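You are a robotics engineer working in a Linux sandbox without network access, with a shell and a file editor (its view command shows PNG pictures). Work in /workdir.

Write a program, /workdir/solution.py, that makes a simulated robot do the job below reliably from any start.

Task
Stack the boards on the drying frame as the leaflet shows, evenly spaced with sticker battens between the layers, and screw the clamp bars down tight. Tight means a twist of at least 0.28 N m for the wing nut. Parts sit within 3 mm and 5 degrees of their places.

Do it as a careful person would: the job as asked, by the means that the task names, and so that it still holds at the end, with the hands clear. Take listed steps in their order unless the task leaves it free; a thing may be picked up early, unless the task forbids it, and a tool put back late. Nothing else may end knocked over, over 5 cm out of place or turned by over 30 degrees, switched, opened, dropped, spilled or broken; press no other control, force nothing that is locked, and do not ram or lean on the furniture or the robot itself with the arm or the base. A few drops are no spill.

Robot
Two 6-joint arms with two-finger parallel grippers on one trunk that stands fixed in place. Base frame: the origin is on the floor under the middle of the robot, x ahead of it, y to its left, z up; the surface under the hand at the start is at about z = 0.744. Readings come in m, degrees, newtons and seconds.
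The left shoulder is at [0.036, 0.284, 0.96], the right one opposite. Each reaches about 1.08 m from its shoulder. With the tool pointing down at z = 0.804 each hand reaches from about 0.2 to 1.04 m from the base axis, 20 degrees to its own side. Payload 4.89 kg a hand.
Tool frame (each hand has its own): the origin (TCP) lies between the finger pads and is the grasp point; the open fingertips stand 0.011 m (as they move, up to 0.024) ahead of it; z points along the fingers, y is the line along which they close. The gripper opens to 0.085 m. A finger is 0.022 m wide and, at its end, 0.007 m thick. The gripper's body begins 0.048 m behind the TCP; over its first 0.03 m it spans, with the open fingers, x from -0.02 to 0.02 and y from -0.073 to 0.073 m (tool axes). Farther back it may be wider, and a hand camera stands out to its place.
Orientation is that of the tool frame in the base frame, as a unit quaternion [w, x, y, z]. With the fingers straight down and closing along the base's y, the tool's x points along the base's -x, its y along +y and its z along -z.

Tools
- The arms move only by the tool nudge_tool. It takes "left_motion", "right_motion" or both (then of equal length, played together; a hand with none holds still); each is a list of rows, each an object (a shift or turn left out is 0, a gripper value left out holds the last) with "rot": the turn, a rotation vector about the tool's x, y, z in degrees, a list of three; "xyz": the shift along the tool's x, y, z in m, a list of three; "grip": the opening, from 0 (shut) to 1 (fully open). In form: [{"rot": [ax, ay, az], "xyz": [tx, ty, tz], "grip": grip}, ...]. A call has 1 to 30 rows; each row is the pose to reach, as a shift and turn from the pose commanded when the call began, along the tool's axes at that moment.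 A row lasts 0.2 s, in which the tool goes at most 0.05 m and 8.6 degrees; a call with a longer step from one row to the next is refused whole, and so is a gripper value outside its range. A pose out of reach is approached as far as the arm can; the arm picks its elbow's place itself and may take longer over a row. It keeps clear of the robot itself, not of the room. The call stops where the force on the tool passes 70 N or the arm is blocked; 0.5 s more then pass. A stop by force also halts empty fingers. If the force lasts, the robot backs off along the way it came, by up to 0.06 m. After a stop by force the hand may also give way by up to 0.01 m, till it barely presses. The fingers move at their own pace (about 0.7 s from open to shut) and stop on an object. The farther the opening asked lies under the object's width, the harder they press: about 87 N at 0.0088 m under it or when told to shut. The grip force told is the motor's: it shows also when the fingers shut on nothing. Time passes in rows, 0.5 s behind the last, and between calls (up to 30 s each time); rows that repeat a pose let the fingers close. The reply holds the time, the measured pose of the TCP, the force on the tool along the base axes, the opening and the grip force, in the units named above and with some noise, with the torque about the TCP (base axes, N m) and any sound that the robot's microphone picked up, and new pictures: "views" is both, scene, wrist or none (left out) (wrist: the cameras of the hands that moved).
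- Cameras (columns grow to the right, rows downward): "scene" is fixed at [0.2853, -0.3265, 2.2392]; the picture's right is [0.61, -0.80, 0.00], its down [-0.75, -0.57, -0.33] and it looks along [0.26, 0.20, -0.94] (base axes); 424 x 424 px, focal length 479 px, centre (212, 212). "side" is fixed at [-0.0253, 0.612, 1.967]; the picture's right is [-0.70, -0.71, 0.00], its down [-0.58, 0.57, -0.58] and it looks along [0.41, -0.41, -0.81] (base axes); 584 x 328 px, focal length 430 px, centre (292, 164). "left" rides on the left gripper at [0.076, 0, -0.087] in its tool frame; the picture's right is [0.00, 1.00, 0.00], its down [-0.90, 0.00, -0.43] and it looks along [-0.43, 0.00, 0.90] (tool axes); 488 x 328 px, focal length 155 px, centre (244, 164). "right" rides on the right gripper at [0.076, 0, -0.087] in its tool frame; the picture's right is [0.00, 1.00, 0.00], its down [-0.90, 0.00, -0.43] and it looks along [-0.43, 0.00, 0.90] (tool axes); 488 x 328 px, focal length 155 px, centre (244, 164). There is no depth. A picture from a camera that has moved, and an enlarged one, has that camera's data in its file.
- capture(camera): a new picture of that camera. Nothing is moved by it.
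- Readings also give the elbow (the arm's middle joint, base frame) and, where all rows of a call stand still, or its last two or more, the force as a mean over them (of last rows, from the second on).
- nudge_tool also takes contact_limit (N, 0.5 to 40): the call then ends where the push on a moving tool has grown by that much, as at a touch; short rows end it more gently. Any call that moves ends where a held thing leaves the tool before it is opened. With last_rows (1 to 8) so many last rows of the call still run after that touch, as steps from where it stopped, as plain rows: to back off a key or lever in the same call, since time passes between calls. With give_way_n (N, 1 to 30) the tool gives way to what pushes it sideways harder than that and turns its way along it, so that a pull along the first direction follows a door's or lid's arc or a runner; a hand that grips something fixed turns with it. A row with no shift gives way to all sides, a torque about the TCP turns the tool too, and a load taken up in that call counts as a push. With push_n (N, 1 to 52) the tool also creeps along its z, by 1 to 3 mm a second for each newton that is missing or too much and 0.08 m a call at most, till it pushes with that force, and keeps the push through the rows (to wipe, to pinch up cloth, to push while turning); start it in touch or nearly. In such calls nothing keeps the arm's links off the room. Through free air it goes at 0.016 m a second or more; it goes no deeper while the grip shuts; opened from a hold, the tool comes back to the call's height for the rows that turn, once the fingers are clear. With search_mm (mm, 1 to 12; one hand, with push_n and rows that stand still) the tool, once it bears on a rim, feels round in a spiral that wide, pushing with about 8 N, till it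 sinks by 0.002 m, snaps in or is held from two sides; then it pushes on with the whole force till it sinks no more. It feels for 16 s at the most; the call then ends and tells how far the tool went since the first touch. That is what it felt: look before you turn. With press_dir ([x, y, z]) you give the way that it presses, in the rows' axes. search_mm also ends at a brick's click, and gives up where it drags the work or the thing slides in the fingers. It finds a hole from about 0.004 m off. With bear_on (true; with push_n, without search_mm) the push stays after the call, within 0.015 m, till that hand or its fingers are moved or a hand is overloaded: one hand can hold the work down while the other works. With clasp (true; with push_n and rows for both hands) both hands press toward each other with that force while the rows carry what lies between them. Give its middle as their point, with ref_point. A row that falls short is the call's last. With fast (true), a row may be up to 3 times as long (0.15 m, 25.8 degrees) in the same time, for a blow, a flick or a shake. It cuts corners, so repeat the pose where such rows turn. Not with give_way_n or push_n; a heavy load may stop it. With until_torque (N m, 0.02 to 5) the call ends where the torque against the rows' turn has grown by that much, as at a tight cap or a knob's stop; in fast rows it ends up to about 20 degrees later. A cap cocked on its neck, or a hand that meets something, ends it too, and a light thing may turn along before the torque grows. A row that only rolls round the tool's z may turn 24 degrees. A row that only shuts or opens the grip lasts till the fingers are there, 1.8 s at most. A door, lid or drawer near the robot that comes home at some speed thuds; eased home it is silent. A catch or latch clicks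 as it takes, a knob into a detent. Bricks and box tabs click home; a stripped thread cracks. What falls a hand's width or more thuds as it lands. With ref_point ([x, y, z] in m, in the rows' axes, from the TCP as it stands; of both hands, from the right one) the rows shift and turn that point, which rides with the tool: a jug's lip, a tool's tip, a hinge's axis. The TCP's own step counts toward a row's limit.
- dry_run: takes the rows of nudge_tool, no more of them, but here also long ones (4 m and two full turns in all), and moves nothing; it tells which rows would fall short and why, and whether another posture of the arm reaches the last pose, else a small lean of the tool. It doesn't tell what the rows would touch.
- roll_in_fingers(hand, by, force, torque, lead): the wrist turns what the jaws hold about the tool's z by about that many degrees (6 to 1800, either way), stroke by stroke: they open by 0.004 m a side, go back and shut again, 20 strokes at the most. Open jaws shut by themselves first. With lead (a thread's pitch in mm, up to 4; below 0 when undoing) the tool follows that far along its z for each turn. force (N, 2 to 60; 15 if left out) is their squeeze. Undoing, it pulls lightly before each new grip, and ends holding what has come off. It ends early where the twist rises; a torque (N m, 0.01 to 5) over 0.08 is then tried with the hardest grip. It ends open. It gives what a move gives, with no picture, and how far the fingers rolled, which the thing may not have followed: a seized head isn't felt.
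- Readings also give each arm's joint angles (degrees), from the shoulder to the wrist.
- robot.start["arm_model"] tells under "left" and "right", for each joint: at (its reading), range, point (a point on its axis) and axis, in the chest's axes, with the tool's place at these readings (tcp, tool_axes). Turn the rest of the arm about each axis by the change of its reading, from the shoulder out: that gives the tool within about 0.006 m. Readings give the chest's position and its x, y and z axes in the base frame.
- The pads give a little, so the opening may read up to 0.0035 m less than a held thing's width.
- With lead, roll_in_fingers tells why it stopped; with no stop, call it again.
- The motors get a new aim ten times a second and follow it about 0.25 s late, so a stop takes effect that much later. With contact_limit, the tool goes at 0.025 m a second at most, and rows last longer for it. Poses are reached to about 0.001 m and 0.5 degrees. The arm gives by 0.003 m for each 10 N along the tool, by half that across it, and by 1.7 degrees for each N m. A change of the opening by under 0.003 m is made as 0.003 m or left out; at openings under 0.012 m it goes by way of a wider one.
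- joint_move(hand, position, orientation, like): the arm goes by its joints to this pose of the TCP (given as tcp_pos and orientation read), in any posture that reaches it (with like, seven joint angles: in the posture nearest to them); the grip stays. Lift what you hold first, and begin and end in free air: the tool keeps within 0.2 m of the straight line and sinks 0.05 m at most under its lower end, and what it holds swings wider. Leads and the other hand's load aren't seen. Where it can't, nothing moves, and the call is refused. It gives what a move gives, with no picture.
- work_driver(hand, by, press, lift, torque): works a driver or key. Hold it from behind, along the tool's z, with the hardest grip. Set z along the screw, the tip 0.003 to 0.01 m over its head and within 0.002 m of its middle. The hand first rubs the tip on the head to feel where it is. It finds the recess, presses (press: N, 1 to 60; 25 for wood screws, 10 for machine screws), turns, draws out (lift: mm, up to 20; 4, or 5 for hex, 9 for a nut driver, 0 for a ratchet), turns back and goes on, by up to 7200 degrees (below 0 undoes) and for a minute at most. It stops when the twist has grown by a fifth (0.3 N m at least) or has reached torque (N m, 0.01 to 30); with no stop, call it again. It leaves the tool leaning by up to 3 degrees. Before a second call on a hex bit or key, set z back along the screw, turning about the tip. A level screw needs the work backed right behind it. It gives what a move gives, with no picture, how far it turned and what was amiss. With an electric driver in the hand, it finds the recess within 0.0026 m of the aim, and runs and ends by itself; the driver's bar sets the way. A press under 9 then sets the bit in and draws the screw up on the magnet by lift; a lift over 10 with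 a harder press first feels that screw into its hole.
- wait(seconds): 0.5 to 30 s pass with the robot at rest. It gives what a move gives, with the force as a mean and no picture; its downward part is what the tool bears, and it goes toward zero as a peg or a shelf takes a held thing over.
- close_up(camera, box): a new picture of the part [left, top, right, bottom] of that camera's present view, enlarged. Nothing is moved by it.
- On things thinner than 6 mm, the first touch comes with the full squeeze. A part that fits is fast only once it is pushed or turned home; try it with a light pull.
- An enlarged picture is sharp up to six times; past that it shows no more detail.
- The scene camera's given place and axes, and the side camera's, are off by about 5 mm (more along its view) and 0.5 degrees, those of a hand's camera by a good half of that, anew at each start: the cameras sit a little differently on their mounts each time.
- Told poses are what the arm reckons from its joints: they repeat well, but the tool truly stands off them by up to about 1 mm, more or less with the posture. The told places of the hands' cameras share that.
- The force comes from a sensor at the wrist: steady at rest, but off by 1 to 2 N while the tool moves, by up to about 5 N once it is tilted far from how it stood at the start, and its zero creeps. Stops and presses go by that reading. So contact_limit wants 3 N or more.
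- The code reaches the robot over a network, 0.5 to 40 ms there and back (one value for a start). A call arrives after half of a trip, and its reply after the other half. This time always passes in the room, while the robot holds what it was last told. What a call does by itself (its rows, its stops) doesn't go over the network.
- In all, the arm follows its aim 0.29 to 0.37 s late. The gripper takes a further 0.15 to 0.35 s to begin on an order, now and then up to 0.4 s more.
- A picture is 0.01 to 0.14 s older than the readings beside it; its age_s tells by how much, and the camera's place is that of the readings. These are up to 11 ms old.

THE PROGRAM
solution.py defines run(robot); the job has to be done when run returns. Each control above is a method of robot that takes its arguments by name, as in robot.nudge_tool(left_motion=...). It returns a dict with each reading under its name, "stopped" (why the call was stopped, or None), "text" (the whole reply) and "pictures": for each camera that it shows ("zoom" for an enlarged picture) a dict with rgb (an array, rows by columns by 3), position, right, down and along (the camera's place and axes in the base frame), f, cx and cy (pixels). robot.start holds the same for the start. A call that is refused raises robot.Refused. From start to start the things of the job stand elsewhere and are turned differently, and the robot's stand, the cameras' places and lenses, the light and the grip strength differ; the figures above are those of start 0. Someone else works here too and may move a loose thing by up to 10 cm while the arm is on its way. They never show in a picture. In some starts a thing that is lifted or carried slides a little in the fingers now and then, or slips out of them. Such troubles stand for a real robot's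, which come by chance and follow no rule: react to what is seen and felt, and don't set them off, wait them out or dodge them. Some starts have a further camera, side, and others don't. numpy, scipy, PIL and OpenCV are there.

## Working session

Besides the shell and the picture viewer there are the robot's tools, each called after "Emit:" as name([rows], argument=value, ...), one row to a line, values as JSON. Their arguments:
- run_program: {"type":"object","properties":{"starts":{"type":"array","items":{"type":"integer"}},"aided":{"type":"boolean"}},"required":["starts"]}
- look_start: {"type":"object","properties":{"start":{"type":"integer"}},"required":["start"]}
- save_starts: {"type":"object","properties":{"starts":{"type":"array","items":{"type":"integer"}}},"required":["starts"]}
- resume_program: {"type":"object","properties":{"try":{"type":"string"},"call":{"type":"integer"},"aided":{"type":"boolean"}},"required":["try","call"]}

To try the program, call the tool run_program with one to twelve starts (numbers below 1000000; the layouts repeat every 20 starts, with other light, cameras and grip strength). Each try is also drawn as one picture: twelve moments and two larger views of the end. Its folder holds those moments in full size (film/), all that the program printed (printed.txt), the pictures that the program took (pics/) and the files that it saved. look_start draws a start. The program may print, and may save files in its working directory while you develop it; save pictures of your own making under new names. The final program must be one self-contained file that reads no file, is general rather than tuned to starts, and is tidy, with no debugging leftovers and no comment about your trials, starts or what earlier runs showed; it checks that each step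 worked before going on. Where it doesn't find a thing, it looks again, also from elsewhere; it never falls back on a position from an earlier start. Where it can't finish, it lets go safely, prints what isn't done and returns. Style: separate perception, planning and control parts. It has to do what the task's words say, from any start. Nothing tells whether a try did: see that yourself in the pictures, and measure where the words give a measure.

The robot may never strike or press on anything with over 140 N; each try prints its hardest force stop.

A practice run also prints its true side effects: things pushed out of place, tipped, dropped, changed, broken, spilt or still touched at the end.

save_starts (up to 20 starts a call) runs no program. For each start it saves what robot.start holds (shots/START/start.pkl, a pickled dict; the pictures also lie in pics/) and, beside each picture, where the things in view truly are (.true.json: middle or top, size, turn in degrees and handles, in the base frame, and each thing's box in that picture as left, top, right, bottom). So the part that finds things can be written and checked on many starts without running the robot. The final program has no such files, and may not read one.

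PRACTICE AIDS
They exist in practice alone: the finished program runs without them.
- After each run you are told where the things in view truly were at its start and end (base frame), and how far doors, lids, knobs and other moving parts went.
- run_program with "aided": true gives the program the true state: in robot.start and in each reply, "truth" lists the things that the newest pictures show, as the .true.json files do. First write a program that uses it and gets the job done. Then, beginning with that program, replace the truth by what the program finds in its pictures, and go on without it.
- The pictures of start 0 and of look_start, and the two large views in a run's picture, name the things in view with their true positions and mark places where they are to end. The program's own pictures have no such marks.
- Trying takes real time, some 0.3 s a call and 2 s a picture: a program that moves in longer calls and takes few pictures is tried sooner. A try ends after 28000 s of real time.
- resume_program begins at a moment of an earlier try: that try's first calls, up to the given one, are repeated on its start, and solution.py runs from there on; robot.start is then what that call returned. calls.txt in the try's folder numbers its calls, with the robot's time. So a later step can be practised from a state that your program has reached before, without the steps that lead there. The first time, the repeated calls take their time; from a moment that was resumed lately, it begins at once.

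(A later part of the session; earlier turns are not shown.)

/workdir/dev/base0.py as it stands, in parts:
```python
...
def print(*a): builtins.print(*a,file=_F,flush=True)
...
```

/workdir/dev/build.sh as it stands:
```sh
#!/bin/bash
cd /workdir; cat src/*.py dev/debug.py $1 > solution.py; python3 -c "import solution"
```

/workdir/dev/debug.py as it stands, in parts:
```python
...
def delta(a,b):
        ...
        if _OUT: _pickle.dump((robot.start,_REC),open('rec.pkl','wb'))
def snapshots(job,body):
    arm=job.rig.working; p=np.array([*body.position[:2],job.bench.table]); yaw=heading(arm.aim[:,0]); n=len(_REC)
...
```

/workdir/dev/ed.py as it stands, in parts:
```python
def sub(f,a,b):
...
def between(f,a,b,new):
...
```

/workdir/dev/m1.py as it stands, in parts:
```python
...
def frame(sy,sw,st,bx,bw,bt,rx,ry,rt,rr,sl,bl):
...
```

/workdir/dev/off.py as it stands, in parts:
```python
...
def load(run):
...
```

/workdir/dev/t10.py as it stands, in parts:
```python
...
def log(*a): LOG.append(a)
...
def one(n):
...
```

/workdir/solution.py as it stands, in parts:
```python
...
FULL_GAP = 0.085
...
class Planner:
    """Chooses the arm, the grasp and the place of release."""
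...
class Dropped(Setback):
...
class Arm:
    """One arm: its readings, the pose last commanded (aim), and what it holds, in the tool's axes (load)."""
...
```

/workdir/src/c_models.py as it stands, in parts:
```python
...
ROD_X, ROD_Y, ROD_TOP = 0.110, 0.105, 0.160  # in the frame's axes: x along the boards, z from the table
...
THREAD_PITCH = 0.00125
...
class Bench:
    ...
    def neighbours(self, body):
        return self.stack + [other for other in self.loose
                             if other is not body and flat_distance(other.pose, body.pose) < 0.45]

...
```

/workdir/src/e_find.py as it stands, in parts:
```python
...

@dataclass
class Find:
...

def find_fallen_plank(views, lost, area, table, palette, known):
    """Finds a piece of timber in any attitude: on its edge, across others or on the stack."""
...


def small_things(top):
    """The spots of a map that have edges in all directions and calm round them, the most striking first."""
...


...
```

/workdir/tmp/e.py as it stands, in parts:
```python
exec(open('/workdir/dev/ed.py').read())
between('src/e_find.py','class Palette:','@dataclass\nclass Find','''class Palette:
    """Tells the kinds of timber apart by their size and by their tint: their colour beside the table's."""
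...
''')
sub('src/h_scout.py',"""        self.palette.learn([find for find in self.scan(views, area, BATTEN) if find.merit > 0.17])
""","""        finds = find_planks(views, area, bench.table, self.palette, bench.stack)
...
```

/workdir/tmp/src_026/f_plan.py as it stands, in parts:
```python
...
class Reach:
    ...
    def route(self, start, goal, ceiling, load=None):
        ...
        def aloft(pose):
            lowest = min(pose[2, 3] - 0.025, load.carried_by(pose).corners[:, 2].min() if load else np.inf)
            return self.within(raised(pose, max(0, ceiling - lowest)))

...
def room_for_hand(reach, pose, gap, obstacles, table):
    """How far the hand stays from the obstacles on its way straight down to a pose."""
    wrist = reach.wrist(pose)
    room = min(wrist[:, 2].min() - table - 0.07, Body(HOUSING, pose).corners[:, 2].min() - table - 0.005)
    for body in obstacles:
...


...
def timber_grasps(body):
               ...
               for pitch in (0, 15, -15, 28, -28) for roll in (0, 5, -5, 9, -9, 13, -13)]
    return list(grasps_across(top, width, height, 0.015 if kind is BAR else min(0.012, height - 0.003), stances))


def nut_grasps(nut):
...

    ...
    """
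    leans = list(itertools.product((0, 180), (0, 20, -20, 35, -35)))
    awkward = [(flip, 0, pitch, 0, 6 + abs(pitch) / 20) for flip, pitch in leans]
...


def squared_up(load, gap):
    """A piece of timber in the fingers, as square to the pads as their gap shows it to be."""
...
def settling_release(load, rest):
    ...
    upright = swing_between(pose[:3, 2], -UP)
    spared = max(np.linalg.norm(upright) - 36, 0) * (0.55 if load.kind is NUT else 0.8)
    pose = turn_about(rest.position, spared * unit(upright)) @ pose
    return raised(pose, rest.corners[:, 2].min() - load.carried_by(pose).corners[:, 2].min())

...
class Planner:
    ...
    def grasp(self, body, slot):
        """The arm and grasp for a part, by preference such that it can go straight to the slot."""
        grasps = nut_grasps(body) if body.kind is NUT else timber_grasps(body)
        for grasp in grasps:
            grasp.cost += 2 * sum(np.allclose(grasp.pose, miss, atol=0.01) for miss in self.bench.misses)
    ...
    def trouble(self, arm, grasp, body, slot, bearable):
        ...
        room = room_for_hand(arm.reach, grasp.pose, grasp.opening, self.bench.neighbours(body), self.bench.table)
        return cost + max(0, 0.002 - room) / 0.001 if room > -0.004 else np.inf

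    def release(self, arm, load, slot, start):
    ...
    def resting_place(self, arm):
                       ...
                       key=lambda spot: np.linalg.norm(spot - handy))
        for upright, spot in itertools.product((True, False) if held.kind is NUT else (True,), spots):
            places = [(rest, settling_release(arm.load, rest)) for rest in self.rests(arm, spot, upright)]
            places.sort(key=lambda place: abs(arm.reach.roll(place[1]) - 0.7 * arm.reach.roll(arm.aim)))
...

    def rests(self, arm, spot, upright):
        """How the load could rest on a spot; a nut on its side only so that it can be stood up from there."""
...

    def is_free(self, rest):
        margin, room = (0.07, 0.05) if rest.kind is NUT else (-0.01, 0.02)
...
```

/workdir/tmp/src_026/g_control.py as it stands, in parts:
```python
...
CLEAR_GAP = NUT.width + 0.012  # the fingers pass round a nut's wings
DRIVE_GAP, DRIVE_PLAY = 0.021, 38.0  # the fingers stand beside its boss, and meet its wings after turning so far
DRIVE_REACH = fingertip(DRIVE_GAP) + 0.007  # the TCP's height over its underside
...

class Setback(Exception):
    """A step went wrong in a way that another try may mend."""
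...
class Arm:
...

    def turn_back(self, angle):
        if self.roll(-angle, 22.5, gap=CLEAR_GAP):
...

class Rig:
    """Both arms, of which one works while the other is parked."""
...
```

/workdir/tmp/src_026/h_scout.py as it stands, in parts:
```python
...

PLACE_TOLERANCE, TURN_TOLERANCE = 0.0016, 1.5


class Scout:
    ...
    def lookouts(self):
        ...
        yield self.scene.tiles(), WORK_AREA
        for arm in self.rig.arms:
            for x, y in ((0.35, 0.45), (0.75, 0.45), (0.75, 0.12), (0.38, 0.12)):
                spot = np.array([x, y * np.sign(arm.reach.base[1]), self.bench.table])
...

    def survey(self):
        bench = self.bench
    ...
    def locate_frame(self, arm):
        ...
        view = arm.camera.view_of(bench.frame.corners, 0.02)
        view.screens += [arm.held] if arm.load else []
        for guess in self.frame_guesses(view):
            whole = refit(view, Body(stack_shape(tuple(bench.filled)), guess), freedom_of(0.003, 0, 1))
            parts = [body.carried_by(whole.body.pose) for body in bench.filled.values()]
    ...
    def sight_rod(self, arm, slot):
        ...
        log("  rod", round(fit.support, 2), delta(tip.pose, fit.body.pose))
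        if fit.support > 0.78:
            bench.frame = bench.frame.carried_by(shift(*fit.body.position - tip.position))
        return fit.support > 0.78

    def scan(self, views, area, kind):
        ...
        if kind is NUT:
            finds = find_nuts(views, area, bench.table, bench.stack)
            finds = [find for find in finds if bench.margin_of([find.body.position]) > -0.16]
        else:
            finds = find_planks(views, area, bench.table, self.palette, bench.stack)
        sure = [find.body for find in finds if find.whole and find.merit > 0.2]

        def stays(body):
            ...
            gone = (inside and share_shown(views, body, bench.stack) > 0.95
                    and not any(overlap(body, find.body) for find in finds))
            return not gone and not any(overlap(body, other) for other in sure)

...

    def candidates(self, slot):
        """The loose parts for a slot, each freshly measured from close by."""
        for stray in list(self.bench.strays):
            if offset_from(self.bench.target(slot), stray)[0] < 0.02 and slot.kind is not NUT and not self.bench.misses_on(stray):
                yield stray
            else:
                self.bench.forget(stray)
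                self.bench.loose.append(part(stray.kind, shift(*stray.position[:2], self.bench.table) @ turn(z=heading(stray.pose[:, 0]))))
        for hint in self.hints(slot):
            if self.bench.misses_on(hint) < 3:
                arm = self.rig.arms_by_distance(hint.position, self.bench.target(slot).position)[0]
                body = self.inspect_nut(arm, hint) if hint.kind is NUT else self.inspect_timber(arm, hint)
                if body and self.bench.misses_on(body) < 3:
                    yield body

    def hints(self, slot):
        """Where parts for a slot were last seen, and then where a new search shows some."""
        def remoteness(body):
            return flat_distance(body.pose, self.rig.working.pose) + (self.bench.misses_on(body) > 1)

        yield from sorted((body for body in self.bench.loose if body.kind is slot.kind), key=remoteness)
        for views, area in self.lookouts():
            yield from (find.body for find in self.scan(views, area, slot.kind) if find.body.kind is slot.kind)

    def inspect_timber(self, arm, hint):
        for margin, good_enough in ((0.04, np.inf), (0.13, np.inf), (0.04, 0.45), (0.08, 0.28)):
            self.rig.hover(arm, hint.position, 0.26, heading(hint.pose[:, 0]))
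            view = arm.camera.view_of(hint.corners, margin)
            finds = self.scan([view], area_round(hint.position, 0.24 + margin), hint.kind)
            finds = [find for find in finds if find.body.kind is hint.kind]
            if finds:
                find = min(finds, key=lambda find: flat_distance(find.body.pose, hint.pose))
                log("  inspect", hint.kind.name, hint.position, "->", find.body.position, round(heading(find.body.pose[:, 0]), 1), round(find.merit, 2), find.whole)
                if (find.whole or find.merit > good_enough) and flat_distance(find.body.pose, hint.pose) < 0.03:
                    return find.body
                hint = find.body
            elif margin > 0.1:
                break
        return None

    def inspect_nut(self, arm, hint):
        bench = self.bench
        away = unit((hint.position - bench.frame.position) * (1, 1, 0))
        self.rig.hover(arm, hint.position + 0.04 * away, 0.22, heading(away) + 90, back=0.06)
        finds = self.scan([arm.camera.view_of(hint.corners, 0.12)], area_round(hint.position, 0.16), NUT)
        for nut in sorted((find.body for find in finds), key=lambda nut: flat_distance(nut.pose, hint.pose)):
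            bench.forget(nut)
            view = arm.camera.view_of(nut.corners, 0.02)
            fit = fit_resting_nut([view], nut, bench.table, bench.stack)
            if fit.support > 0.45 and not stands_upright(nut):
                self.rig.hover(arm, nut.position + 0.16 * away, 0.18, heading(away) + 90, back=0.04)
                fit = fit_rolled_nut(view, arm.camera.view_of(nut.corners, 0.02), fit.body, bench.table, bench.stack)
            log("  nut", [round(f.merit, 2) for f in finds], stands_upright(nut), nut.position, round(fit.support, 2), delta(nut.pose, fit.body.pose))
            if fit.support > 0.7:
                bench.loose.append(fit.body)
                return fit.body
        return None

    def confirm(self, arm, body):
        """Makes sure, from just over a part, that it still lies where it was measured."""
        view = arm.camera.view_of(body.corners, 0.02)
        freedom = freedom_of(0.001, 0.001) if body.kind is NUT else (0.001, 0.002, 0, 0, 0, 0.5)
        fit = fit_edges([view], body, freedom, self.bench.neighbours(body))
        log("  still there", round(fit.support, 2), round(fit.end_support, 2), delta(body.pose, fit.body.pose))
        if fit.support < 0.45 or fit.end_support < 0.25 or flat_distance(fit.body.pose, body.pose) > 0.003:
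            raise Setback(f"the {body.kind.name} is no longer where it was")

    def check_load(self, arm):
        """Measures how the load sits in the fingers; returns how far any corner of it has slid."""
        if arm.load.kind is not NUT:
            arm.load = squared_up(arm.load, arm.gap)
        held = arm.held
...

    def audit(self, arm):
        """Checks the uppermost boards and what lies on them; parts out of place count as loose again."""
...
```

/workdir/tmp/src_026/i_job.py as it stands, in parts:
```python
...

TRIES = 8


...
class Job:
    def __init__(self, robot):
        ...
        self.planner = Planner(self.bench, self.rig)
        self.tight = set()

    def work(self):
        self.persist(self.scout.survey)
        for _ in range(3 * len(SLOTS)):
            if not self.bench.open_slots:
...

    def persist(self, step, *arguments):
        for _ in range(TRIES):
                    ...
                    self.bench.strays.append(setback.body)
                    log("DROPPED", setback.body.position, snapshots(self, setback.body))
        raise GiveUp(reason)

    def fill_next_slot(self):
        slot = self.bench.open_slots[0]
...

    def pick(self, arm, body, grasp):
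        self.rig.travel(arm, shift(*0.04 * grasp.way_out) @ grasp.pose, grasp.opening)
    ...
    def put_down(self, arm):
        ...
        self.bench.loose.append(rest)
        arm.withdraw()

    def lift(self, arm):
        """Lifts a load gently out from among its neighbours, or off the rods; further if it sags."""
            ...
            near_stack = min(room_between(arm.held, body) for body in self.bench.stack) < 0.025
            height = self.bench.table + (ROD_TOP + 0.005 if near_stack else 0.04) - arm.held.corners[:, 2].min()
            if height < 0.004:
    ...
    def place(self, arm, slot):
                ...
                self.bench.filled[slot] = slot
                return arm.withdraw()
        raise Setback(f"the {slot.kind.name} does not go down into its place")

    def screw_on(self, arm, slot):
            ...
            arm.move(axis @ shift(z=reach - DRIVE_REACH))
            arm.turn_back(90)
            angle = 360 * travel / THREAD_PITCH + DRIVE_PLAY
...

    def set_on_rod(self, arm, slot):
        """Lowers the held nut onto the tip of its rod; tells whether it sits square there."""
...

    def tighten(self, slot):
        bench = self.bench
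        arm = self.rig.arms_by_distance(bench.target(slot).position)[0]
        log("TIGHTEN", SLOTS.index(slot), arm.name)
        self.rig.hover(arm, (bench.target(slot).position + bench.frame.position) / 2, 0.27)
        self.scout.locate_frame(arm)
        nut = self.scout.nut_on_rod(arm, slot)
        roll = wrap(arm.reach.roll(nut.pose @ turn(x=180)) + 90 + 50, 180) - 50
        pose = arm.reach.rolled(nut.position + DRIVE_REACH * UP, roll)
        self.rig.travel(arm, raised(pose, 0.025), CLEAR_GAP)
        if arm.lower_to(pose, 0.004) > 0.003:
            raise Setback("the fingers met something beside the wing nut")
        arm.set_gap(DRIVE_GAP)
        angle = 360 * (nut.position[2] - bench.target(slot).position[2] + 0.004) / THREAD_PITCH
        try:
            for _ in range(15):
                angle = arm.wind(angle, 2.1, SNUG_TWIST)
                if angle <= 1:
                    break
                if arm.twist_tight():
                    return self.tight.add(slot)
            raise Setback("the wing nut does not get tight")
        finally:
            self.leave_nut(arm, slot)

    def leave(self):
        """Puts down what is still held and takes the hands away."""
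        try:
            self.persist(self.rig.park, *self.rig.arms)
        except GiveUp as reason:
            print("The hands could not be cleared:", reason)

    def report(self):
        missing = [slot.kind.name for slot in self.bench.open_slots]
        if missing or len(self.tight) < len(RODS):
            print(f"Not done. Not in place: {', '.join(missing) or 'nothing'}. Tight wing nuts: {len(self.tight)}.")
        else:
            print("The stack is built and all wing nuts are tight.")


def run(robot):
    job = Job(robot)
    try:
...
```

View /workdir/tmp/a.png

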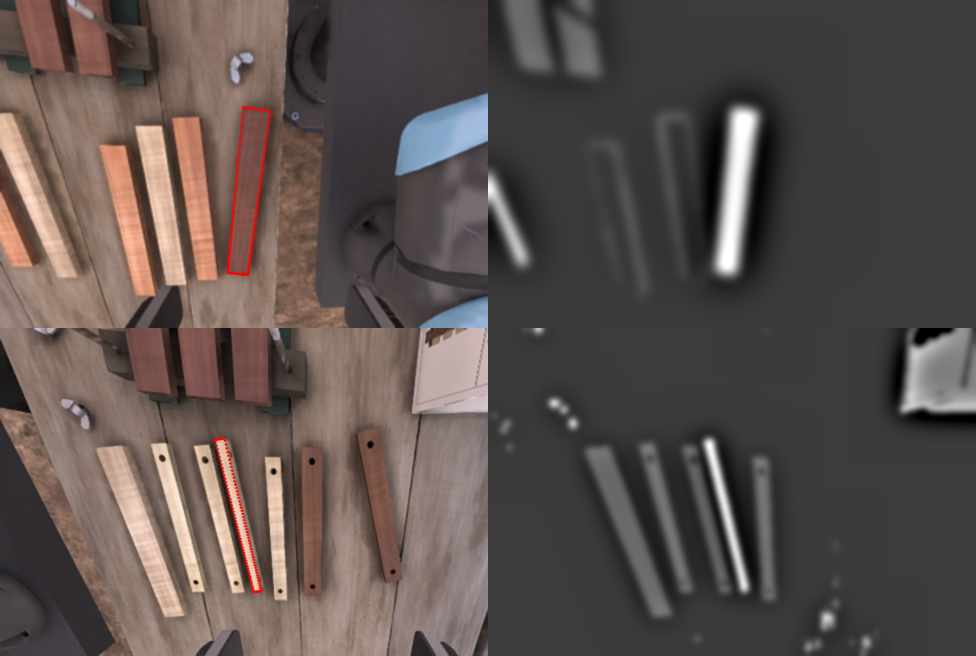

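```bash
cd /workdir && python3 - <<'E'
import sys; sys.path.insert(0,'dev')
from ed import *
f='src/e_find.py'
between(f,'def find_fallen_plank(','def small_things(','''def find_fallen_plank(views, last, area, table, palette, known):
    """Finds a piece of timber in any attitude: as it was last seen, on its edge, across others or on the stack."""
    table_tint = TopMap(views, area, table, 0.0025, known).colour_beside(known) @ Palette.TINT
    cloud = WoodCloud(views, last.kind, palette, table, table_tint, known)
    alike = [body for body in known if body.kind and body.kind.wood == last.kind.wood]
    fits = [fit_edges(views, last, freedom_of(0.002, 0.001, 0.5, 0.5), known)]
    while len(fits) < 4 and fits[-1].support < 0.9:
        axis = shift(z=-0.008) @ cloud.best_axis((*area[0], table), (*area[1], table + ROD_TOP + 0.03))
        fit = fit_fallen_plank(views, last.kind, axis, known)
        log("  fallen", last.kind.name, round(fit.support, 2), round(fit.end_support, 2), round(fit.strength, 2), fit.body.middle - (0, 0, table), fit.body.pose[2, :3], delta(axis, fit.body.pose))
        possible = fit.body.bottom > table - 0.004 and not any(overlap(fit.body, body) for body in alike)
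        fits.append(fit if possible else Fit(fit.body, fit.correction))
        cloud.rule_out(centred(last.kind, axis))
    fit = max(fits, key=lambda fit: fit.support)
    return fit.body if fit.support > 0.7 else None


''')

f='src/c_models.py'
sub(f,'''        return self.stack + [other for other in self.loose
''','''        return self.stack + [other for other in self.loose + self.strays
''')

f='src/f_plan.py'
sub(f,'''load.carried_by(pose).corners[:, 2].min() if load''','''load.carried_by(pose).bottom if load''')
between(f,'    wrist = reach.wrist(pose)\n','@dataclass','''    wrist, housing, jaws = reach.wrist(pose), Body(HOUSING, pose), Body(jaws_shape(round(gap, 3)), pose)
    room = min(wrist[:, 2].min() - 0.07, housing.bottom - 0.005, jaws.bottom + 0.001) - table
    for body in obstacles:
        room = min(room, body.clearance(wrist).min() - 0.07)
        for piece, margin in ((housing, 0.005), (jaws, 0.0)):
            for height in np.arange(0, body.top + 0.015 - piece.bottom, 0.03):
                room = min(room, room_between(piece.carried_by(shift(z=height)), body) - margin)
    return room


''')
sub(f,'''    return list(grasps_across(top, width, height, 0.015 if kind is BAR else min(0.012, height - 0.003), stances))
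''','''    shallow = [(flip, along, pitch, roll, cost + 2.5) for flip, along, pitch, roll, cost in stances if not roll]
    return [*grasps_across(top, width, height, 0.015 if kind is BAR else min(0.012, height - 0.003), stances),
            *grasps_across(top, width, height, 0.006, shallow)]
''')
between(f,'    leans = list(itertools.product((0, 180)','def squared_up(','''    def top_over(point, rise):
        return shift(*point + rise * UP) @ turn(z=heading(nut.pose[:, 1]) - 90)

    tips, tilt = apply(nut.pose, WING_TIP_HEIGHT * UP), angle_between(nut.pose[:3, 2], UP)
    droop = abs(nut.pose[2, 1]) * NUT.width / 2
    brush = max(0.0057 - (tips[2] - droop - nut.bottom), 0)  # for a wing that is down the fingertips brush the floor
    leans = list(itertools.product((0, 180), (0, 20, -20, 35, -35)))
    by_tips = [(flip, 0, pitch, 0, abs(pitch) / 20 if tilt < 45 else
                abs(pitch + 20) / 40 if flip == 0 and pitch <= 0 else 3 + abs(pitch) / 20)
               for flip, pitch in leans if not (pitch and brush > 0.0005)]
    awkward = [(flip, 0, pitch, 0, 6 + abs(pitch) / 20) for flip, pitch in leans if tilt < 110]
    width = NUT.width if brush < 0.002 else NUT.width - 0.0014
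    other_way = (NUT.length, BOSS_HEIGHT, 0.009) if tilt < 45 else (0.02, NUT.length, 0.015)
    return [*grasps_across(top_over(tips, 0.005), width, tips[2] + 0.005 - nut.bottom + brush,
                           0.012 + droop, by_tips),
            *grasps_across(top_over(nut.middle, 0 if tilt < 45 else BOSS_RADIUS) @ turn(z=90), *other_way, awkward)]


def grasps_for(body):
    return nut_grasps(body) if body.kind is NUT else timber_grasps(body)


''')
sub(f,'''    spared = max(np.linalg.norm(upright) - 36, 0) * (0.55 if load.kind is NUT else 0.8)
''','''    spared = np.clip(np.linalg.norm(upright) - 36, 0, 56) * (0.55 if load.kind is NUT else 0.8)
''')
sub(f,'''rest.corners[:, 2].min() - load.carried_by(pose).corners[:, 2].min())''','''rest.bottom - load.carried_by(pose).bottom)''')
sub(f,'''        grasps = nut_grasps(body) if body.kind is NUT else timber_grasps(body)
''','''        grasps = grasps_for(body)
''')
sub(f,'''if room > -0.004 else np.inf
''','''if room > -0.0012 else np.inf

    def drag(self, body):
        """How to draw a hemmed-in part free with the shut fingertips: the arm, their pose on it, and the way."""
        def ease(way):
            moved = body.carried_by(shift(*way))
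            if bench.margin_of([moved.middle]) < min(bench.margin_of([body.middle]), 0) - 0.007 or any(
                    room_between(moved, other) < room - 0.001 for other, room in zip(others, rooms)):
                return -np.inf
            return max(1000 * min(room_for_hand(arm.reach, shift(*way) @ grasp.pose, grasp.opening, others,
                                                bench.table), 0.005) - grasp.cost
                       for grasp in plain) - 10 * np.linalg.norm(way)

        bench, arm = self.bench, self.rig.arms_by_distance(body.position)[0]
        others, yaw = bench.neighbours(body), heading(body.pose[:, 0])
        rooms = [room_between(body, other, 0.002) for other in others]
        plain = sorted((grasp for grasp in grasps_for(body) if angle_between(grasp.pose[:3, 2], -grasp.way_out) < 1),
                       key=lambda grasp: grasp.cost)[:24]
        way = max((apply(turn(z=yaw), (*step, 0)) for length in (0.007, 0.014, 0.03, 0.06, 0.1)
                   for step in circle(length, count=8 if body.kind is NUT else 4)), key=ease)
        poses = [tool_down((*body.middle[:2], body.top), yaw + flip) @ turn(y=pitch) @ shift(z=-fingertip(0))
                 for pitch in (0, 20, -20) for flip in (0, 180, 90, 270)]
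        pose = next((pose for pose in poses if arm.reach.allows(pose)
                     and room_for_hand(arm.reach, pose, 0.0, others, bench.table) > 0), None)
        log("  drag", body.kind.name, way, ease(way), ease(0 * way), pose is not None)
        return (arm, pose, way) if pose is not None and ease(way) > ease(0 * way) else None
''')
sub(f,'''        for upright, spot in itertools.product((True, False) if held.kind is NUT else (True,), spots):
            places = [(rest, settling_release(arm.load, rest)) for rest in self.rests(arm, spot, upright)]''','''        for tilt, spot in itertools.product((UPRIGHT, ON_SIDE), spots):
            places = [(rest, settling_release(arm.load, rest)) for rest in self.rests(arm, spot, tilt)]''')
between(f,'    def rests(self','    def is_free(','''    def rests(self, arm, spot, tilt):
        """How the load could rest on a spot; a nut on its side only so that it can be stood up from there."""
        yaws = heading(self.bench.frame.pose[:, 0]) + np.arange(0, 360, 30)
        if arm.load.kind is not NUT:
            return [part(arm.load.kind, shift(*spot) @ turn(z=yaw)) for yaw in yaws if tilt == UPRIGHT]
        return [resting_nut(spot, yaw, tilt, self.bench.table) for yaw in yaws
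                if tilt == UPRIGHT or abs(arm.reach.roll(tool_down(spot, yaw))) < 130]

''')

f='src/g_control.py'
between(f,'DRIVE_GAP, DRIVE_PLAY =','class Setback','''DRIVE_GAP = 0.021  # they stand loosely beside its boss, and push its wings round
BOSS_GAP = NUT.length - NUT_SQUEEZE  # they grip its boss
DRIVE_REACH = fingertip(DRIVE_GAP) + 0.005  # the TCP's height over its underside
SEATED_TWIST, TIGHT_TWIST = 0.2, 0.45  # N m; the task asks for 0.28


''')
between(f,'    def turn_back(self','class Rig:','''    def turn_back(self, angle, gap):
        if self.roll(-angle, 22.5, gap=CLEAR_GAP):
            raise Setback("the hand could not turn back round the nut")
        self.set_gap(gap)

    def wind(self, angle, swing, twist, gap):
        """Screws a nut on, stroke by stroke; returns what is left of the angle when it resists with that twist."""
        while angle > 1:
            if self.reach.roll(self.aim) > LAST_ROLL - 5:
                spare = 4 if gap == DRIVE_GAP else 0
                self.turn_back(180 + spare, gap)
                angle += spare
            if not NUT.length - 0.004 < self.gap < DRIVE_GAP + 0.006:
                raise Setback("the fingers are not beside the nut's boss")
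            start = self.reach.roll(self.aim)
            stroke = min(angle, LAST_ROLL - start, 29 * swing)
            stopped = self.roll(stroke, swing, stroke / 360 * THREAD_PITCH,
                                until_torque=np.clip(twist - self.torque[2], 0.08, twist))
            angle -= self.reach.roll(self.aim) - start
            log("  stroke", round(stroke), round(self.reach.roll(self.pose), 1), self.force, self.torque, self.gap, self.pose[:3, 3])
            if stopped or self.torque[2] > twist:
                break
        return angle

    def holds_twist(self, twist):
        """Turns a gripped nut on in small steps; tells whether it came to withstand the twist at rest."""
        for _ in range(6):
            reached = self.torque[2] > twist
            self.roll(0.1 if reached else np.clip(3 * (twist - self.torque[2]), 0.6, 1.2), 2)
            log("  twist", round(self.reach.roll(self.pose), 1), self.force, self.torque, self.gap)
            if reached and self.torque[2] > 0.85 * twist:
                return True
        return False


''')

f='src/h_scout.py'
sub(f,'''PLACE_TOLERANCE, TURN_TOLERANCE = 0.0016, 1.5
''','''WORKING_TOLERANCE, TASK_TOLERANCE = (0.0016, 1.5), (0.003, 5.0)  # each a distance and an angle
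SWEEP = [(x, side * y) for side in (-1, 1) for x, y in ((0.35, 0.45), (0.75, 0.45), (0.75, 0.12), (0.38, 0.12))]
''')
between(f,'''        for arm in self.rig.arms:
            for x, y in''','    def survey(','''        for spot in np.c_[SWEEP, np.full(len(SWEEP), self.bench.table)]:
            arm = self.rig.arms_by_distance(spot)[0]
            self.rig.hover(arm, spot, 0.36, 180)
            yield [arm.camera.view_of(spot[None], 0.35)], area_round(spot, 0.4)

''')
sub(f,'''        if fit.support > 0.78:''','''        if fit.support > 0.68:''')
sub(f,'''        return fit.support > 0.78''','''        return fit.support > 0.68''')
sub(f,'''            finds = find_nuts(views, area, bench.table, bench.stack)
            finds = [find for find in finds if bench.margin_of([find.body.position]) > -0.16]
        else:
            finds = find_planks(views, area, bench.table, self.palette, bench.stack)
''','''            timber = [body for body in bench.loose if body.kind is not NUT]
            finds = find_nuts(views, area, bench.table, bench.stack + timber,
                              lambda spot: bench.margin_of([spot]) > -0.2)
        else:
            finds = find_planks(views, area, bench.table, self.palette, bench.stack + bench.strays)
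''')
between(f,'    def candidates(self','    def inspect_timber(','''    def candidates(self, slot):
        """The parts to pick up next, each freshly measured from close by: strays first, then those for the slot."""
        bench = self.bench
        yield from self.trace_strays()
        for hint in self.hints(slot):
            arm = self.rig.arms_by_distance(hint.position, bench.target(slot).position)[0]
            body = self.inspect_nut(arm, hint) if hint.kind is NUT else self.inspect_timber(arm, hint)
            if body:
                yield body
        for spot in [bench.frame.position[:2]] + (SWEEP if slot.kind is not NUT else []):
            bench.strays.append(part(slot.kind, shift(*spot, bench.table)))
            yield from self.trace_strays()

    def hints(self, slot):
        """Where parts for a slot were last seen, the handiest first, and then where a new search shows some."""
        def bother(body):
            cramped = any(room_between(body, other) < 0.013 for other in self.bench.neighbours(body))
            return flat_distance(body.pose, self.rig.working.pose) + cramped + 2 * (self.bench.misses_on(body) > 1)

        yield from sorted((body for body in self.bench.loose if body.kind is slot.kind), key=bother)
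        for views, area in self.lookouts():
            yield from (find.body for find in self.scan(views, area, slot.kind) if find.body.kind is slot.kind)

    def trace_strays(self):
        """Finds where the strays lie now; returns those that aren't simply loose on the table, uppermost first."""
        bench, traced = self.bench, []
        for _ in range(8):
            stray = next((body for body in bench.strays if body not in traced), None)
            if stray:
                trace = self.trace_nut if stray.kind is NUT else self.trace_timber
                traced.append(trace(self.rig.arms_by_distance(stray.position)[0], stray))
        return sorted(bench.strays, key=lambda body: -body.middle[2])

    def trace_timber(self, arm, stray):
        """Looks for a piece of timber from three sides, and checks what it may have knocked aside."""
        bench, views, yaw = self.bench, [], heading(stray.pose[:, 0])
        spot = np.array([*stray.position[:2], bench.table])
        for step in ((-0.04, 0.14), (-0.04, -0.14), (0.1, 0)):
            self.rig.hover(arm, apply(shift(*spot) @ turn(z=yaw), (*step, 0)), 0.34, yaw)
            views.append(arm.camera.view_of(spot[None] + 0.05 * UP, 0.25))
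        bench.forget(stray)
        known = bench.neighbours(stray)
        body = find_fallen_plank(views, stray, area_round(spot, 0.3), bench.table, self.palette, known)
        log("TRACED", stray.kind.name, body and (body.middle - (0, 0, bench.table), body.pose[2, :3]))
        if body:
            (bench.loose if body.top < bench.table + body.kind.height + 0.004 else bench.strays).append(body)
        for other in [other for other in known if other in bench.loose and other.kind is not NUT]:
            others = bench.neighbours(other)
            fit = fit_edges(views, other, freedom_of(0.002, 0, 1), others)
            if share_shown(views, other, others) > 0.7 and flat_distance(other.pose, stray.pose) < 0.2:
                bench.forget(other)
                (bench.loose if fit.support > 0.65 else bench.strays).append(fit.body)
        if room_between(part(stray.kind, shift(*spot) @ turn(z=yaw)), bench.frame) < 0.03:
            self.audit(arm)
        return body

    def trace_nut(self, arm, stray):
        """Looks for a nut on the nearest free rod and on top of the stack; else it must be on the table."""
        bench = self.bench
        self.rig.hover(arm, bench.frame.position, ROD_TOP + 0.22)
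        view = self.locate_frame(arm)
        bench.forget(stray)
        slot = min(bench.open_slots, key=lambda slot: flat_distance(bench.target(slot).pose, stray.pose))
        height = np.clip(stray.position[2] - bench.table, slot.position[2], ROD_TOP - 0.002)
        if self.nut_on_rod(arm, slot, height):
            return None
        for kind in (PALE, BAR):
            floors = [body for body in bench.stack if body.kind is kind]
            for find in find_nuts([view], area_round(bench.frame.position, 0.25), floors[0].top, bench.stack,
                                  lambda spot: min(body.clearance(spot[None])[0] for body in floors) < 0.02):
                nut = self.measure_nut(arm, find.body, (0, 0.0025, 0.005, 0.0075))
                if nut:
                    bench.strays.append(nut)
                    return nut
        bench.loose.append(resting_nut(stray.position, 0, ON_SIDE, bench.table))
        return None

''')
between(f,'    def inspect_nut(self','    def confirm(','''    def inspect_nut(self, arm, hint):
        self.hover_by_nut(arm, hint, 0.04, 0.22)
        finds = self.scan([arm.camera.view_of(hint.corners, 0.12)], area_round(hint.position, 0.16), NUT)
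        guesses = [find.body for find in finds]
        guesses += [] if any(overlap(hint, guess) for guess in guesses) else [hint]
        for guess in sorted(guesses, key=lambda guess: flat_distance(guess.pose, hint.pose)):
            nut = self.measure_nut(arm, guess)
            if nut:
                self.bench.forget(guess)
                self.bench.loose.append(nut)
                return nut
        return None

    def hover_by_nut(self, arm, nut, aside, height):
        """Brings the camera to that side of a nut which is turned away from the frame."""
        away = heading(nut.position - self.bench.frame.position)
        self.rig.hover(arm, nut.position + apply(turn(z=away), (aside, 0, 0)), height, away + 90, back=height / 4)

    def measure_nut(self, arm, guess, sinkings=(0,)):
        """A nut near a guess as a steep and a slanting close-up show it, or None."""
        others = self.bench.stack
        self.hover_by_nut(arm, guess, 0.04, 0.22)
        view = arm.camera.view_of(guess.corners, 0.025)
        fit = likeliest_rest(view, guess.middle, guess.bottom, others)
        if fit and fit.support > 0.55 and (len(sinkings) > 1 or fit.body.pose[2, 2] < 0.7):
            self.hover_by_nut(arm, fit.body, 0.16, 0.18)
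            fit = settle_nut(view, arm.camera.view_of(fit.body.corners, 0.02), fit.body, sinkings, others)
        log("  nut", fit and (round(fit.support, 2), fit.body.middle, fit.body.pose[2, :3], delta(guess.pose, fit.body.pose)))
        return fit.body if fit and fit.support > 0.7 else None

''')
sub(f,'''(0.001, 0.002, 0, 0, 0, 0.5)''','''(0.001, 0.002, 0.001, 1, 0.3, 0.5)''')
between(f,'    def audit(self',None,'''    def audit(self, arm, tolerance=WORKING_TOLERANCE):
        """Checks the uppermost boards and what lies on them; parts out of place count as strays."""
        bench = self.bench
        level = max((slot.position[2] for slot in bench.filled if slot.kind in BOARDS), default=0)
        self.rig.hover(arm, bench.frame.position, level + 0.25)
        view = self.locate_frame(arm)
        for slot in [slot for slot in bench.filled if slot.position[2] >= level and slot.kind is not NUT]:
            target = bench.target(slot)
            others = [bench.frame] + [bench.target(other) for other in bench.filled if other is not slot]
            fit = refit(view, target, (0.003, 0.002, 0, 0, 0, 1), others)
            log("  RESULT", slot.kind.name, round(fit.support, 2), round(fit.end_support, 2), delta(target.pose, fit.body.pose))
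            limits = tolerance if slot.kind in BOARDS else TASK_TOLERANCE  # the rods hold a drilled piece
            if fit.support < 0.6 or np.greater(offset_from(target, fit.body), limits).any():
                del bench.filled[slot]
                bench.strays.append(fit.body)

    def nut_on_rod(self, arm, slot, height):
        """Notes and returns the nut that stands on a slot's rod at about that height, if there is one."""
        bench = self.bench
        expected = part(NUT, bench.frame.pose @ shift(*slot.position[:2], height))
        others = [bench.target(other) for other in bench.filled if other is not slot]
        view = arm.camera.view_of(expected.corners, 0.025)
        fit = max((refit(view, expected.at(expected.pose @ turn(z=yaw)), freedom_of(0.001, 0.0005, 12), others)
                   for yaw in range(0, 180, 36)), key=lambda fit: fit.support)
        log("  nut on rod", round(fit.support, 2), delta(expected.pose, fit.body.pose))
        if fit.support < 0.7 or flat_distance(fit.body.pose, expected.pose) > 0.004:
            return None
        bench.filled[slot] = fit.body.carried_by(inverse(bench.frame.pose))
        return fit.body
''')
sub(f,'''        view.screens += [arm.held] if arm.load else []
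''','''        view.screens += [arm.held] if arm.load else []
        view.screens += [body for body in bench.strays if body.kind is not NUT]
''')

f='src/i_job.py'
sub(f,'''TRIES = 8
''','''TRIES = 10
TIGHTENING = (SEATED_TWIST, TIGHT_TWIST, TIGHT_TWIST)  # all nuts get each of these in turn, so the bars come down evenly
''')
sub(f,'''        self.tight = set()
''','''        self.twists_due = {slot: TIGHTENING for slot in SLOTS if slot.kind is NUT}
''')
between(f,'''        for _ in range(3 * len(SLOTS)):''','    def persist(','''        for _ in range(4 * len(SLOTS)):
            if not self.bench.open_slots and not any(self.twists_due.values()):
                return self.persist(self.scout.audit, self.rig.working, TASK_TOLERANCE)
            self.persist(self.advance)
        raise GiveUp("parts do not stay in their places")

''')
sub(f,'''                    log("DROPPED", setback.body.position, snapshots(self, setback.body))''','''                    log("DROPPED", setback.body.position)''')
between(f,'    def fill_next_slot(self','    def pick(self','''    def advance(self):
        """Fills the next slot, or else tightens the next nut."""
        if not self.bench.open_slots:
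            return self.tighten(max(self.twists_due, key=lambda slot: len(self.twists_due[slot])))
        for _ in range(6):
            arm = self.fetch()
            if arm is None:
                return None
            slot = self.bench.open_slots[0]
            if self.planner.release(arm, arm.load, slot, arm.aim) is not None:
                return self.screw_on(arm, slot) if slot.kind is NUT else self.place(arm, slot)
            self.put_down(arm)  # it lay awkwardly or in the way
        raise Setback("no part could be taken right side up")

    def fetch(self):
        """Picks up a stray, or else a part for the next slot. Returns the arm, or None if nothing is wanted."""
        bench, strays = self.bench, self.scout.trace_strays()
        if not bench.open_slots:
            return None
        slot = bench.open_slots[0]
        log("SLOT", SLOTS.index(slot), slot.kind.name)
        for body in itertools.chain(strays, self.scout.candidates(slot)):
            arm, grasp = self.planner.grasp(body, slot)
            drag = self.planner.drag(body) if not grasp or bench.misses_on(body) % 3 == 2 else None
            if drag:
                self.drag_free(body, *drag)
                raise Setback(f"the {body.kind.name} was hemmed in")
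            if grasp:
                self.pick(arm, body, grasp)
                return arm
        raise GiveUp(f"no {slot.kind.name} was found that the fingers can get at")

    def drag_free(self, body, arm, pose, way):
        self.rig.travel(arm, raised(pose, 0.02), 0.0)
        moved = body.carried_by(shift(*way))
        self.bench.misses = [miss for miss in self.bench.misses if flat_distance(miss, pose) > 0.15]
        self.bench.forget(body)
        (self.bench.loose if body.kind is NUT else self.bench.strays).append(moved)
        arm.lower_to(raised(pose, -0.006), 0.002)
        arm.follow([arm.aim] * 3 + straight_path(arm.aim, shift(*way) @ arm.aim, 0.0045), push_n=10)
        log("  dragged", arm.force, delta(pose, arm.pose))
        arm.aim = arm.pose
        arm.withdraw()

''')
sub(f,'''arm.held.corners[:, 2].min()''','''arm.held.bottom''')
sub(f,'''                return arm.withdraw()
''','''                arm.withdraw()
                return self.scout.audit(arm)
''')
between(f,'''            arm.turn_back(90)''','    def set_on_rod(','''            arm.turn_back(90, DRIVE_GAP)
            angle = 360 * travel / THREAD_PITCH
            for _ in range(3):
                angle = arm.wind(angle, 22.5, SEATED_TWIST, DRIVE_GAP) if arm.torque[2] < SEATED_TWIST else 0
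        finally:
            self.leave_nut(arm, slot)

    def leave_nut(self, arm, slot):
        """Notes how far down its rod a nut has got, and takes the fingers off it."""
        height = arm.pose[2, 3] - DRIVE_REACH - self.bench.table
        self.bench.filled[slot] = part(NUT, shift(*slot.position[:2], height))
        arm.set_gap(CLEAR_GAP)
        arm.withdraw()

''')
between(f,'    def tighten(self','    def leave(self','''    def tighten(self, slot):
        """Gives a nut the next twist that is due."""
        bench, twist = self.bench, self.twists_due[slot][0]
        arm = self.rig.arms_by_distance(bench.target(slot).position)[0]
        log("TIGHTEN", SLOTS.index(slot), arm.name, twist)
        nut = self.reach_for_nut(arm, slot)
        angle = 360 * (nut.position[2] - bench.target(slot).position[2] + 0.004) / THREAD_PITCH
        try:
            arm.set_gap(BOSS_GAP)
            for _ in range(15):
                angle = arm.wind(angle, 5 if twist < TIGHT_TWIST else 2.5, twist + 0.06, BOSS_GAP)
                if arm.holds_twist(twist):
                    self.twists_due[slot] = self.twists_due[slot][1:]
                    return
            raise Setback("the wing nut does not get tight")
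        finally:
            self.leave_nut(arm, slot)

    def reach_for_nut(self, arm, slot):
        """Brings the open fingers down beside the boss of a nut on its rod; returns the nut."""
        bench = self.bench
        self.rig.hover(arm, (bench.target(slot).position + bench.frame.position) / 2, 0.27)
        view = self.scout.locate_frame(arm)
        log("  creep", creep(self, view))
        nut = self.scout.nut_on_rod(arm, slot, bench.filled[slot].position[2])
        if not nut:
            bench.strays.append(bench.filled.pop(slot).carried_by(bench.frame.pose))
            self.twists_due[slot] = TIGHTENING
            raise Setback("a wing nut is not on its rod as it was left")
        roll = wrap(arm.reach.roll(nut.pose @ turn(x=180)) + 90 + 50, 180) - 50
        pose = arm.reach.rolled(nut.position + DRIVE_REACH * UP, roll)
        self.rig.travel(arm, raised(pose, 0.025), CLEAR_GAP)
        if arm.lower_to(pose, 0.004) > 0.003:
            raise Setback("the fingers met something beside the wing nut")
        return nut

''')
between(f,'    def report(self','def run(robot','''    def report(self):
        missing = [slot.kind.name for slot in self.bench.open_slots]
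        slack = sum(len(twists) > 1 for twists in self.twists_due.values())
        if missing or slack:
            print(f"Not done. Not in place: {', '.join(missing) or 'nothing'}. Wing nuts not tight: {slack}.")
        else:
            print("The stack is built and all wing nuts are tight.")


''')
f='src/h_scout.py'
sub(f,'''        """The parts to pick up next, each freshly measured from close by: strays first, then those for the slot."""
        bench = self.bench
        yield from self.trace_strays()
''','''        """The parts for a slot, each freshly measured from close by: first loose ones, then any that lie askew."""
        bench = self.bench
''')
between('dev/debug.py','def snapshots(',None,'''def creep(job,view):
    b=job.bench; out=[]
    for slot in SLOTS[10:13]:
        t=b.target(slot); o=[b.frame]+[b.target(x) for x in b.filled if x is not slot]
        d=inverse(t.pose)@refit(view,t,(0.003,0.002,0,0,0,1),o).body.pose; out.append((round(d[0,3]*1e3,1),round(d[1,3]*1e3,1),round(rotation_vector(d)[2],1)))
    return out
''')
E
cat dev/t10.py; dev/build.sh
```

```text
exec(open('/workdir/dev/rv.py').read())
import json
LOG=[]
def log(*a): LOG.append(a)
def layout(n):
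    T={}
    for s in (n,n+20,n+40):
      if s==n:
        for f in glob.glob(f'/workdir/shots/{s}/pics/*.true.json'):
            for t in json.load(open(f))['things']: T[t['name'],tuple(t['centre'])]=t
    return list(T.values())
def one(n):
    class Fake:
        start=pickle.load(open(f'/workdir/shots/{n}/start.pkl','rb'))
        def dry_run(s,**k): return {'text':''}
    Rig.reaches=lambda *a:True; job=Job(Fake()); b=job.bench; T=layout(n); rng=np.random.default_rng(n)
    f=[t for t in T if t['name']=='drying frame'][0]; b.table=f['foot_top_z'][0]
    b.frame=Body(FRAME,shift(*f['centre'][:2],b.table)@turn(z=f['yaw'])); b.loose=truebodies(T)
    b.outline=cv2.convexHull(np.float32(np.vstack([x.corners[:,:2] for x in b.loose+[b.frame]])))
    b.loose+=[resting_nut(t['centre'],rng.uniform(0,360),abs(t['tilt'])<20,b.table) for t in T if t['name']=='wing nut']
    o=[]; t0=time.time()
    for slot in SLOTS:
        c=sorted([x for x in b.loose if x.kind is slot.kind],key=lambda x:flat_distance(x.pose,job.rig.working.aim))
        s='?'
        for body in c:
            s=''
            for k in range(4):
                arm,g=job.planner.grasp(body,slot)
                if not g: s+='X'; break
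                cost=LOG[-1][1]; s+=f'{cost:.0f}'
                if cost>3 and slot.kind is not NUT: s+=f'({abs((inverse(body.pose)@g.pose)[0,3]):.2f},{angle_between(g.pose[:3,2],-UP):.0f},{LOG[-1][7]*1e3:.0f})'
                arm.pose=arm.aim=g.pose; arm.load=body.carried_by(inverse(g.pose)); arm.gap=g.width; b.forget(body); job.rig.working=arm
                r=job.planner.release(arm,arm.load,slot,arm.aim)
                if r is not None: arm.pose=arm.aim=raised(r,0.2); arm.load=None; break
                try: body,p=job.planner.resting_place(arm)
                except Setback: s+='NOPLACE'; arm.load=None; break
                if body.kind is NUT and not stands_upright(body): body=body.at(body.pose@turn(z=20))
                b.loose.append(body); arm.load=None; s+='>'
            if g: break
        o.append(s); b.filled[slot]=slot
    return f'{n} '+' '.join(o)+f'  t={time.time()-t0:.0f}'
if __name__=='__main__':
    import multiprocessing as mp
    with mp.get_context('fork').Pool(4) as P:
        for l in P.imap(one,range(20)): print(l)
```

```bash
cd /workdir && python3 - <<'E'
import sys; sys.path.insert(0,'dev')
from ed import *
f='src/h_scout.py'
sub(f,'''                    and not any(overlap(body, find.body) for find in finds))''','''                    and not any(overlap(body, find.body) for find in finds)
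                    and fit_edges(views, body, freedom_of(0.001, 0.001), bench.stack).support < 0.7)''')
sub(f,'''        """Finds where the strays lie now; returns those that aren't simply loose on the table, uppermost first."""''','''        """Finds where the strays lie now, and returns them, uppermost first. Those flat on the table become loose."""''')
sub(f,'''        return sorted(bench.strays, key=lambda body: -body.middle[2])''','''        return sorted((body for body in traced if body in bench.strays + bench.loose), key=lambda body: -body.middle[2])''')
sub(f,'''        slot = min(bench.open_slots, key=lambda slot: flat_distance(bench.target(slot).pose, stray.pose))
        height = np.clip(stray.position[2] - bench.table, slot.position[2], ROD_TOP - 0.002)
        if self.nut_on_rod(arm, slot, height):
            return None
''','''        for slot in bench.open_slots:
            height = np.clip(stray.position[2] - bench.table, slot.position[2], ROD_TOP - 0.002)
            if slot.kind is NUT and self.nut_on_rod(arm, slot, height):
                return None
''')
sub(f,'''on the nearest free rod and''','''on the free rods and''')
sub(f,'''            floors = [body for body in bench.stack if body.kind is kind]''','''            floors = [bench.target(slot) for slot in SLOTS if slot.kind is kind]''')
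f='src/i_job.py'
sub(f,'''        bench, strays = self.bench, self.scout.trace_strays()
''','''        bench, traced = self.bench, self.scout.trace_strays()
''')
sub(f,'''        for body in itertools.chain(strays, self.scout.candidates(slot)):''','''        strays = [body for body in traced if body in bench.strays or body.kind is slot.kind]
        for body in itertools.chain(strays, self.scout.candidates(slot)):''')
f='dev/t10.py'
sub(f,"abs(t['tilt'])<20,b.table)","0 if abs(t['tilt'])<20 else 90,b.table)")
sub(f,"key=lambda x:flat_distance(x.pose,job.rig.working.aim))","key=lambda x:flat_distance(x.pose,job.rig.working.aim)+any(room_between(x,o)<0.013 for o in b.neighbours(x)))")
sub(f,"if not g: s+='X'; break","""if not g:
                    d=job.planner.drag(body)
                    if not d: s+='X'; break
                    s+=f'D{np.linalg.norm(d[2])*1e3:.0f}:'; b.forget(body); body=body.carried_by(shift(*d[2])); b.loose.append(body); continue""")
sub(f,"not stands_upright(body)","body.pose[2,2]<0.7")
sub(f,"Pool(4)","Pool(2)")
E
export OMP_NUM_THREADS=1 OPENBLAS_NUM_THREADS=1; time python3 dev/t10.py
```

```text
0 3(0.05,0,2) 0 0 0 1 0 0 0 0 0 0 0 0 0 0 ? ? ? ?  t=1
1 0 0 4(0.05,16,5) 1 0 0 0 0 0 2 0 0 0 0 0 ? ? ? ?  t=1
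2 0 1 0 1 1 0 0 0 0 3 0 0 0 1 0 ? ? ? ?  t=1
3 1 0 0 1 0 0 0 0 0 0 0 0 0 1 0 ? ? ? ?  t=1
4 0 1 0 2 2 3(0.05,5,5) 0 0 0 0 0 0 0 0 0 ? ? ? ?  t=1
5 0 1 0 3 4(0.05,0,0) 2 0 0 0 0 0 0 0 1 0 ? ? ? ?  t=1
6 3(0.06,28,5) 3(0.05,0,-0) 0 0 1 3 0 0 0 0 0 0 0 0 0 ? ? ? ?  t=1
7 0 0 0 0 0 1 0 0 0 0 0 0 0 2 0 ? ? ? ?  t=1
8 3(0.06,28,5) 0 3 2 0 1 0 0 0 0 0 0 0 0 0 ? ? ? ?  t=1
9 2 0 0 4(0.03,0,0) 0 3(0.05,0,2) 2 0 0 0 0 0 0 0 0 ? ? ? ?  t=2
10 0 0 0 0 0 1 0 0 0 0 0 0 0 0 0 ? ? ? ?  t=1
11 2 3 0 2 0 0 3(0.05,0,2) 0 0 0 0 0 0 0 0 ? ? ? ?  t=1
12 0 0 2 1 0 0 1 0 0 1 0 0 0 0 0 ? ? ? ?  t=1
13 0 0 0 0 0 0 0 0 1 0 0 0 0 0 0 ? ? ? ?  t=1
14 0 0 0 0 0 1 0 0 10(0.03,13,-1) 0 0 0 0 0 0 ? ? ? ?  t=4
15 0 0 0 0 1 0 1 0 0 0 0 0 0 0 0 ? ? ? ?  t=1
16 0 0 0 0 0 1 0 0 0 1 0 0 0 0 7(0.02,13,3) ? ? ? ?  t=1
17 0 0 4(0.05,16,5) 0 3 0 1 0 0 0 0 0 0 0 0 ? ? ? ?  t=1
18 0 0 0 1 1 0 0 0 0 0 0 0 0 0 0 ? ? ? ?  t=1
19 0 0 0 4(0.02,0,-1) 4(0.02,0,0) 3 0 0 0 0 0 0 0 1 0 ? ? ? ?  t=2
real	0m12.390s
user	0m22.494s
sys	0m0.106s
```

```bash
cd /workdir && cat > dev/inject.py <<'E'

# ---- development: self-made drops and forced drags ----
P_DROP, P_NUT, FORCE_DRAG = 0.35, 0.25, True
_nudge, _take, _grasp = Arm.nudge, Arm.take, Planner.grasp
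_ST = dict(rng=None, left=None, dragged=set())
def _take2(self, body, width):
    _take(self, body, width)
    g = _ST['rng'] = _ST['rng'] or np.random.default_rng(int(abs(self.robot.start['pictures']['scene']['position'][0]) * 1e4))
    _ST['left'] = (int(g.integers(9, 30)) if g.random() < 0.55 else int(g.integers(20, 62))) if g.random() < (P_NUT if body.kind is NUT else P_DROP) else None
def _nudge2(self, rows, **options):
    k = _ST['left']
    if self.load and k is not None and 'push_n' not in options:
        if k < len(rows):
            _ST['left'] = None; rows = [dict(r) for r in (rows + rows[-1:] * 3)[:k + 3]]; rows[k]['grip'] = min(1, (self.gap + 0.02) / FULL_GAP)
            load, self.load = self.load, None
            _nudge(self, rows); log('INJECTED')
            raise Dropped(load.carried_by(self.pose))
        _ST['left'] = k - len(rows)
    return _nudge(self, rows, **options)
def _grasp2(self, body, slot):
    if FORCE_DRAG and body.kind is not NUT and body.kind.width not in _ST['dragged'] and body in self.bench.loose and self.drag(body):
        _ST['dragged'].add(body.kind.width); return None, None
    return _grasp(self, body, slot)
Arm.nudge, Arm.take, Planner.grasp = _nudge2, _take2, _grasp2
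E
dev/build.sh dev/inject.py && python3 -m pyflakes solution.py 2>/dev/null | head
```

```text
(no output)
```

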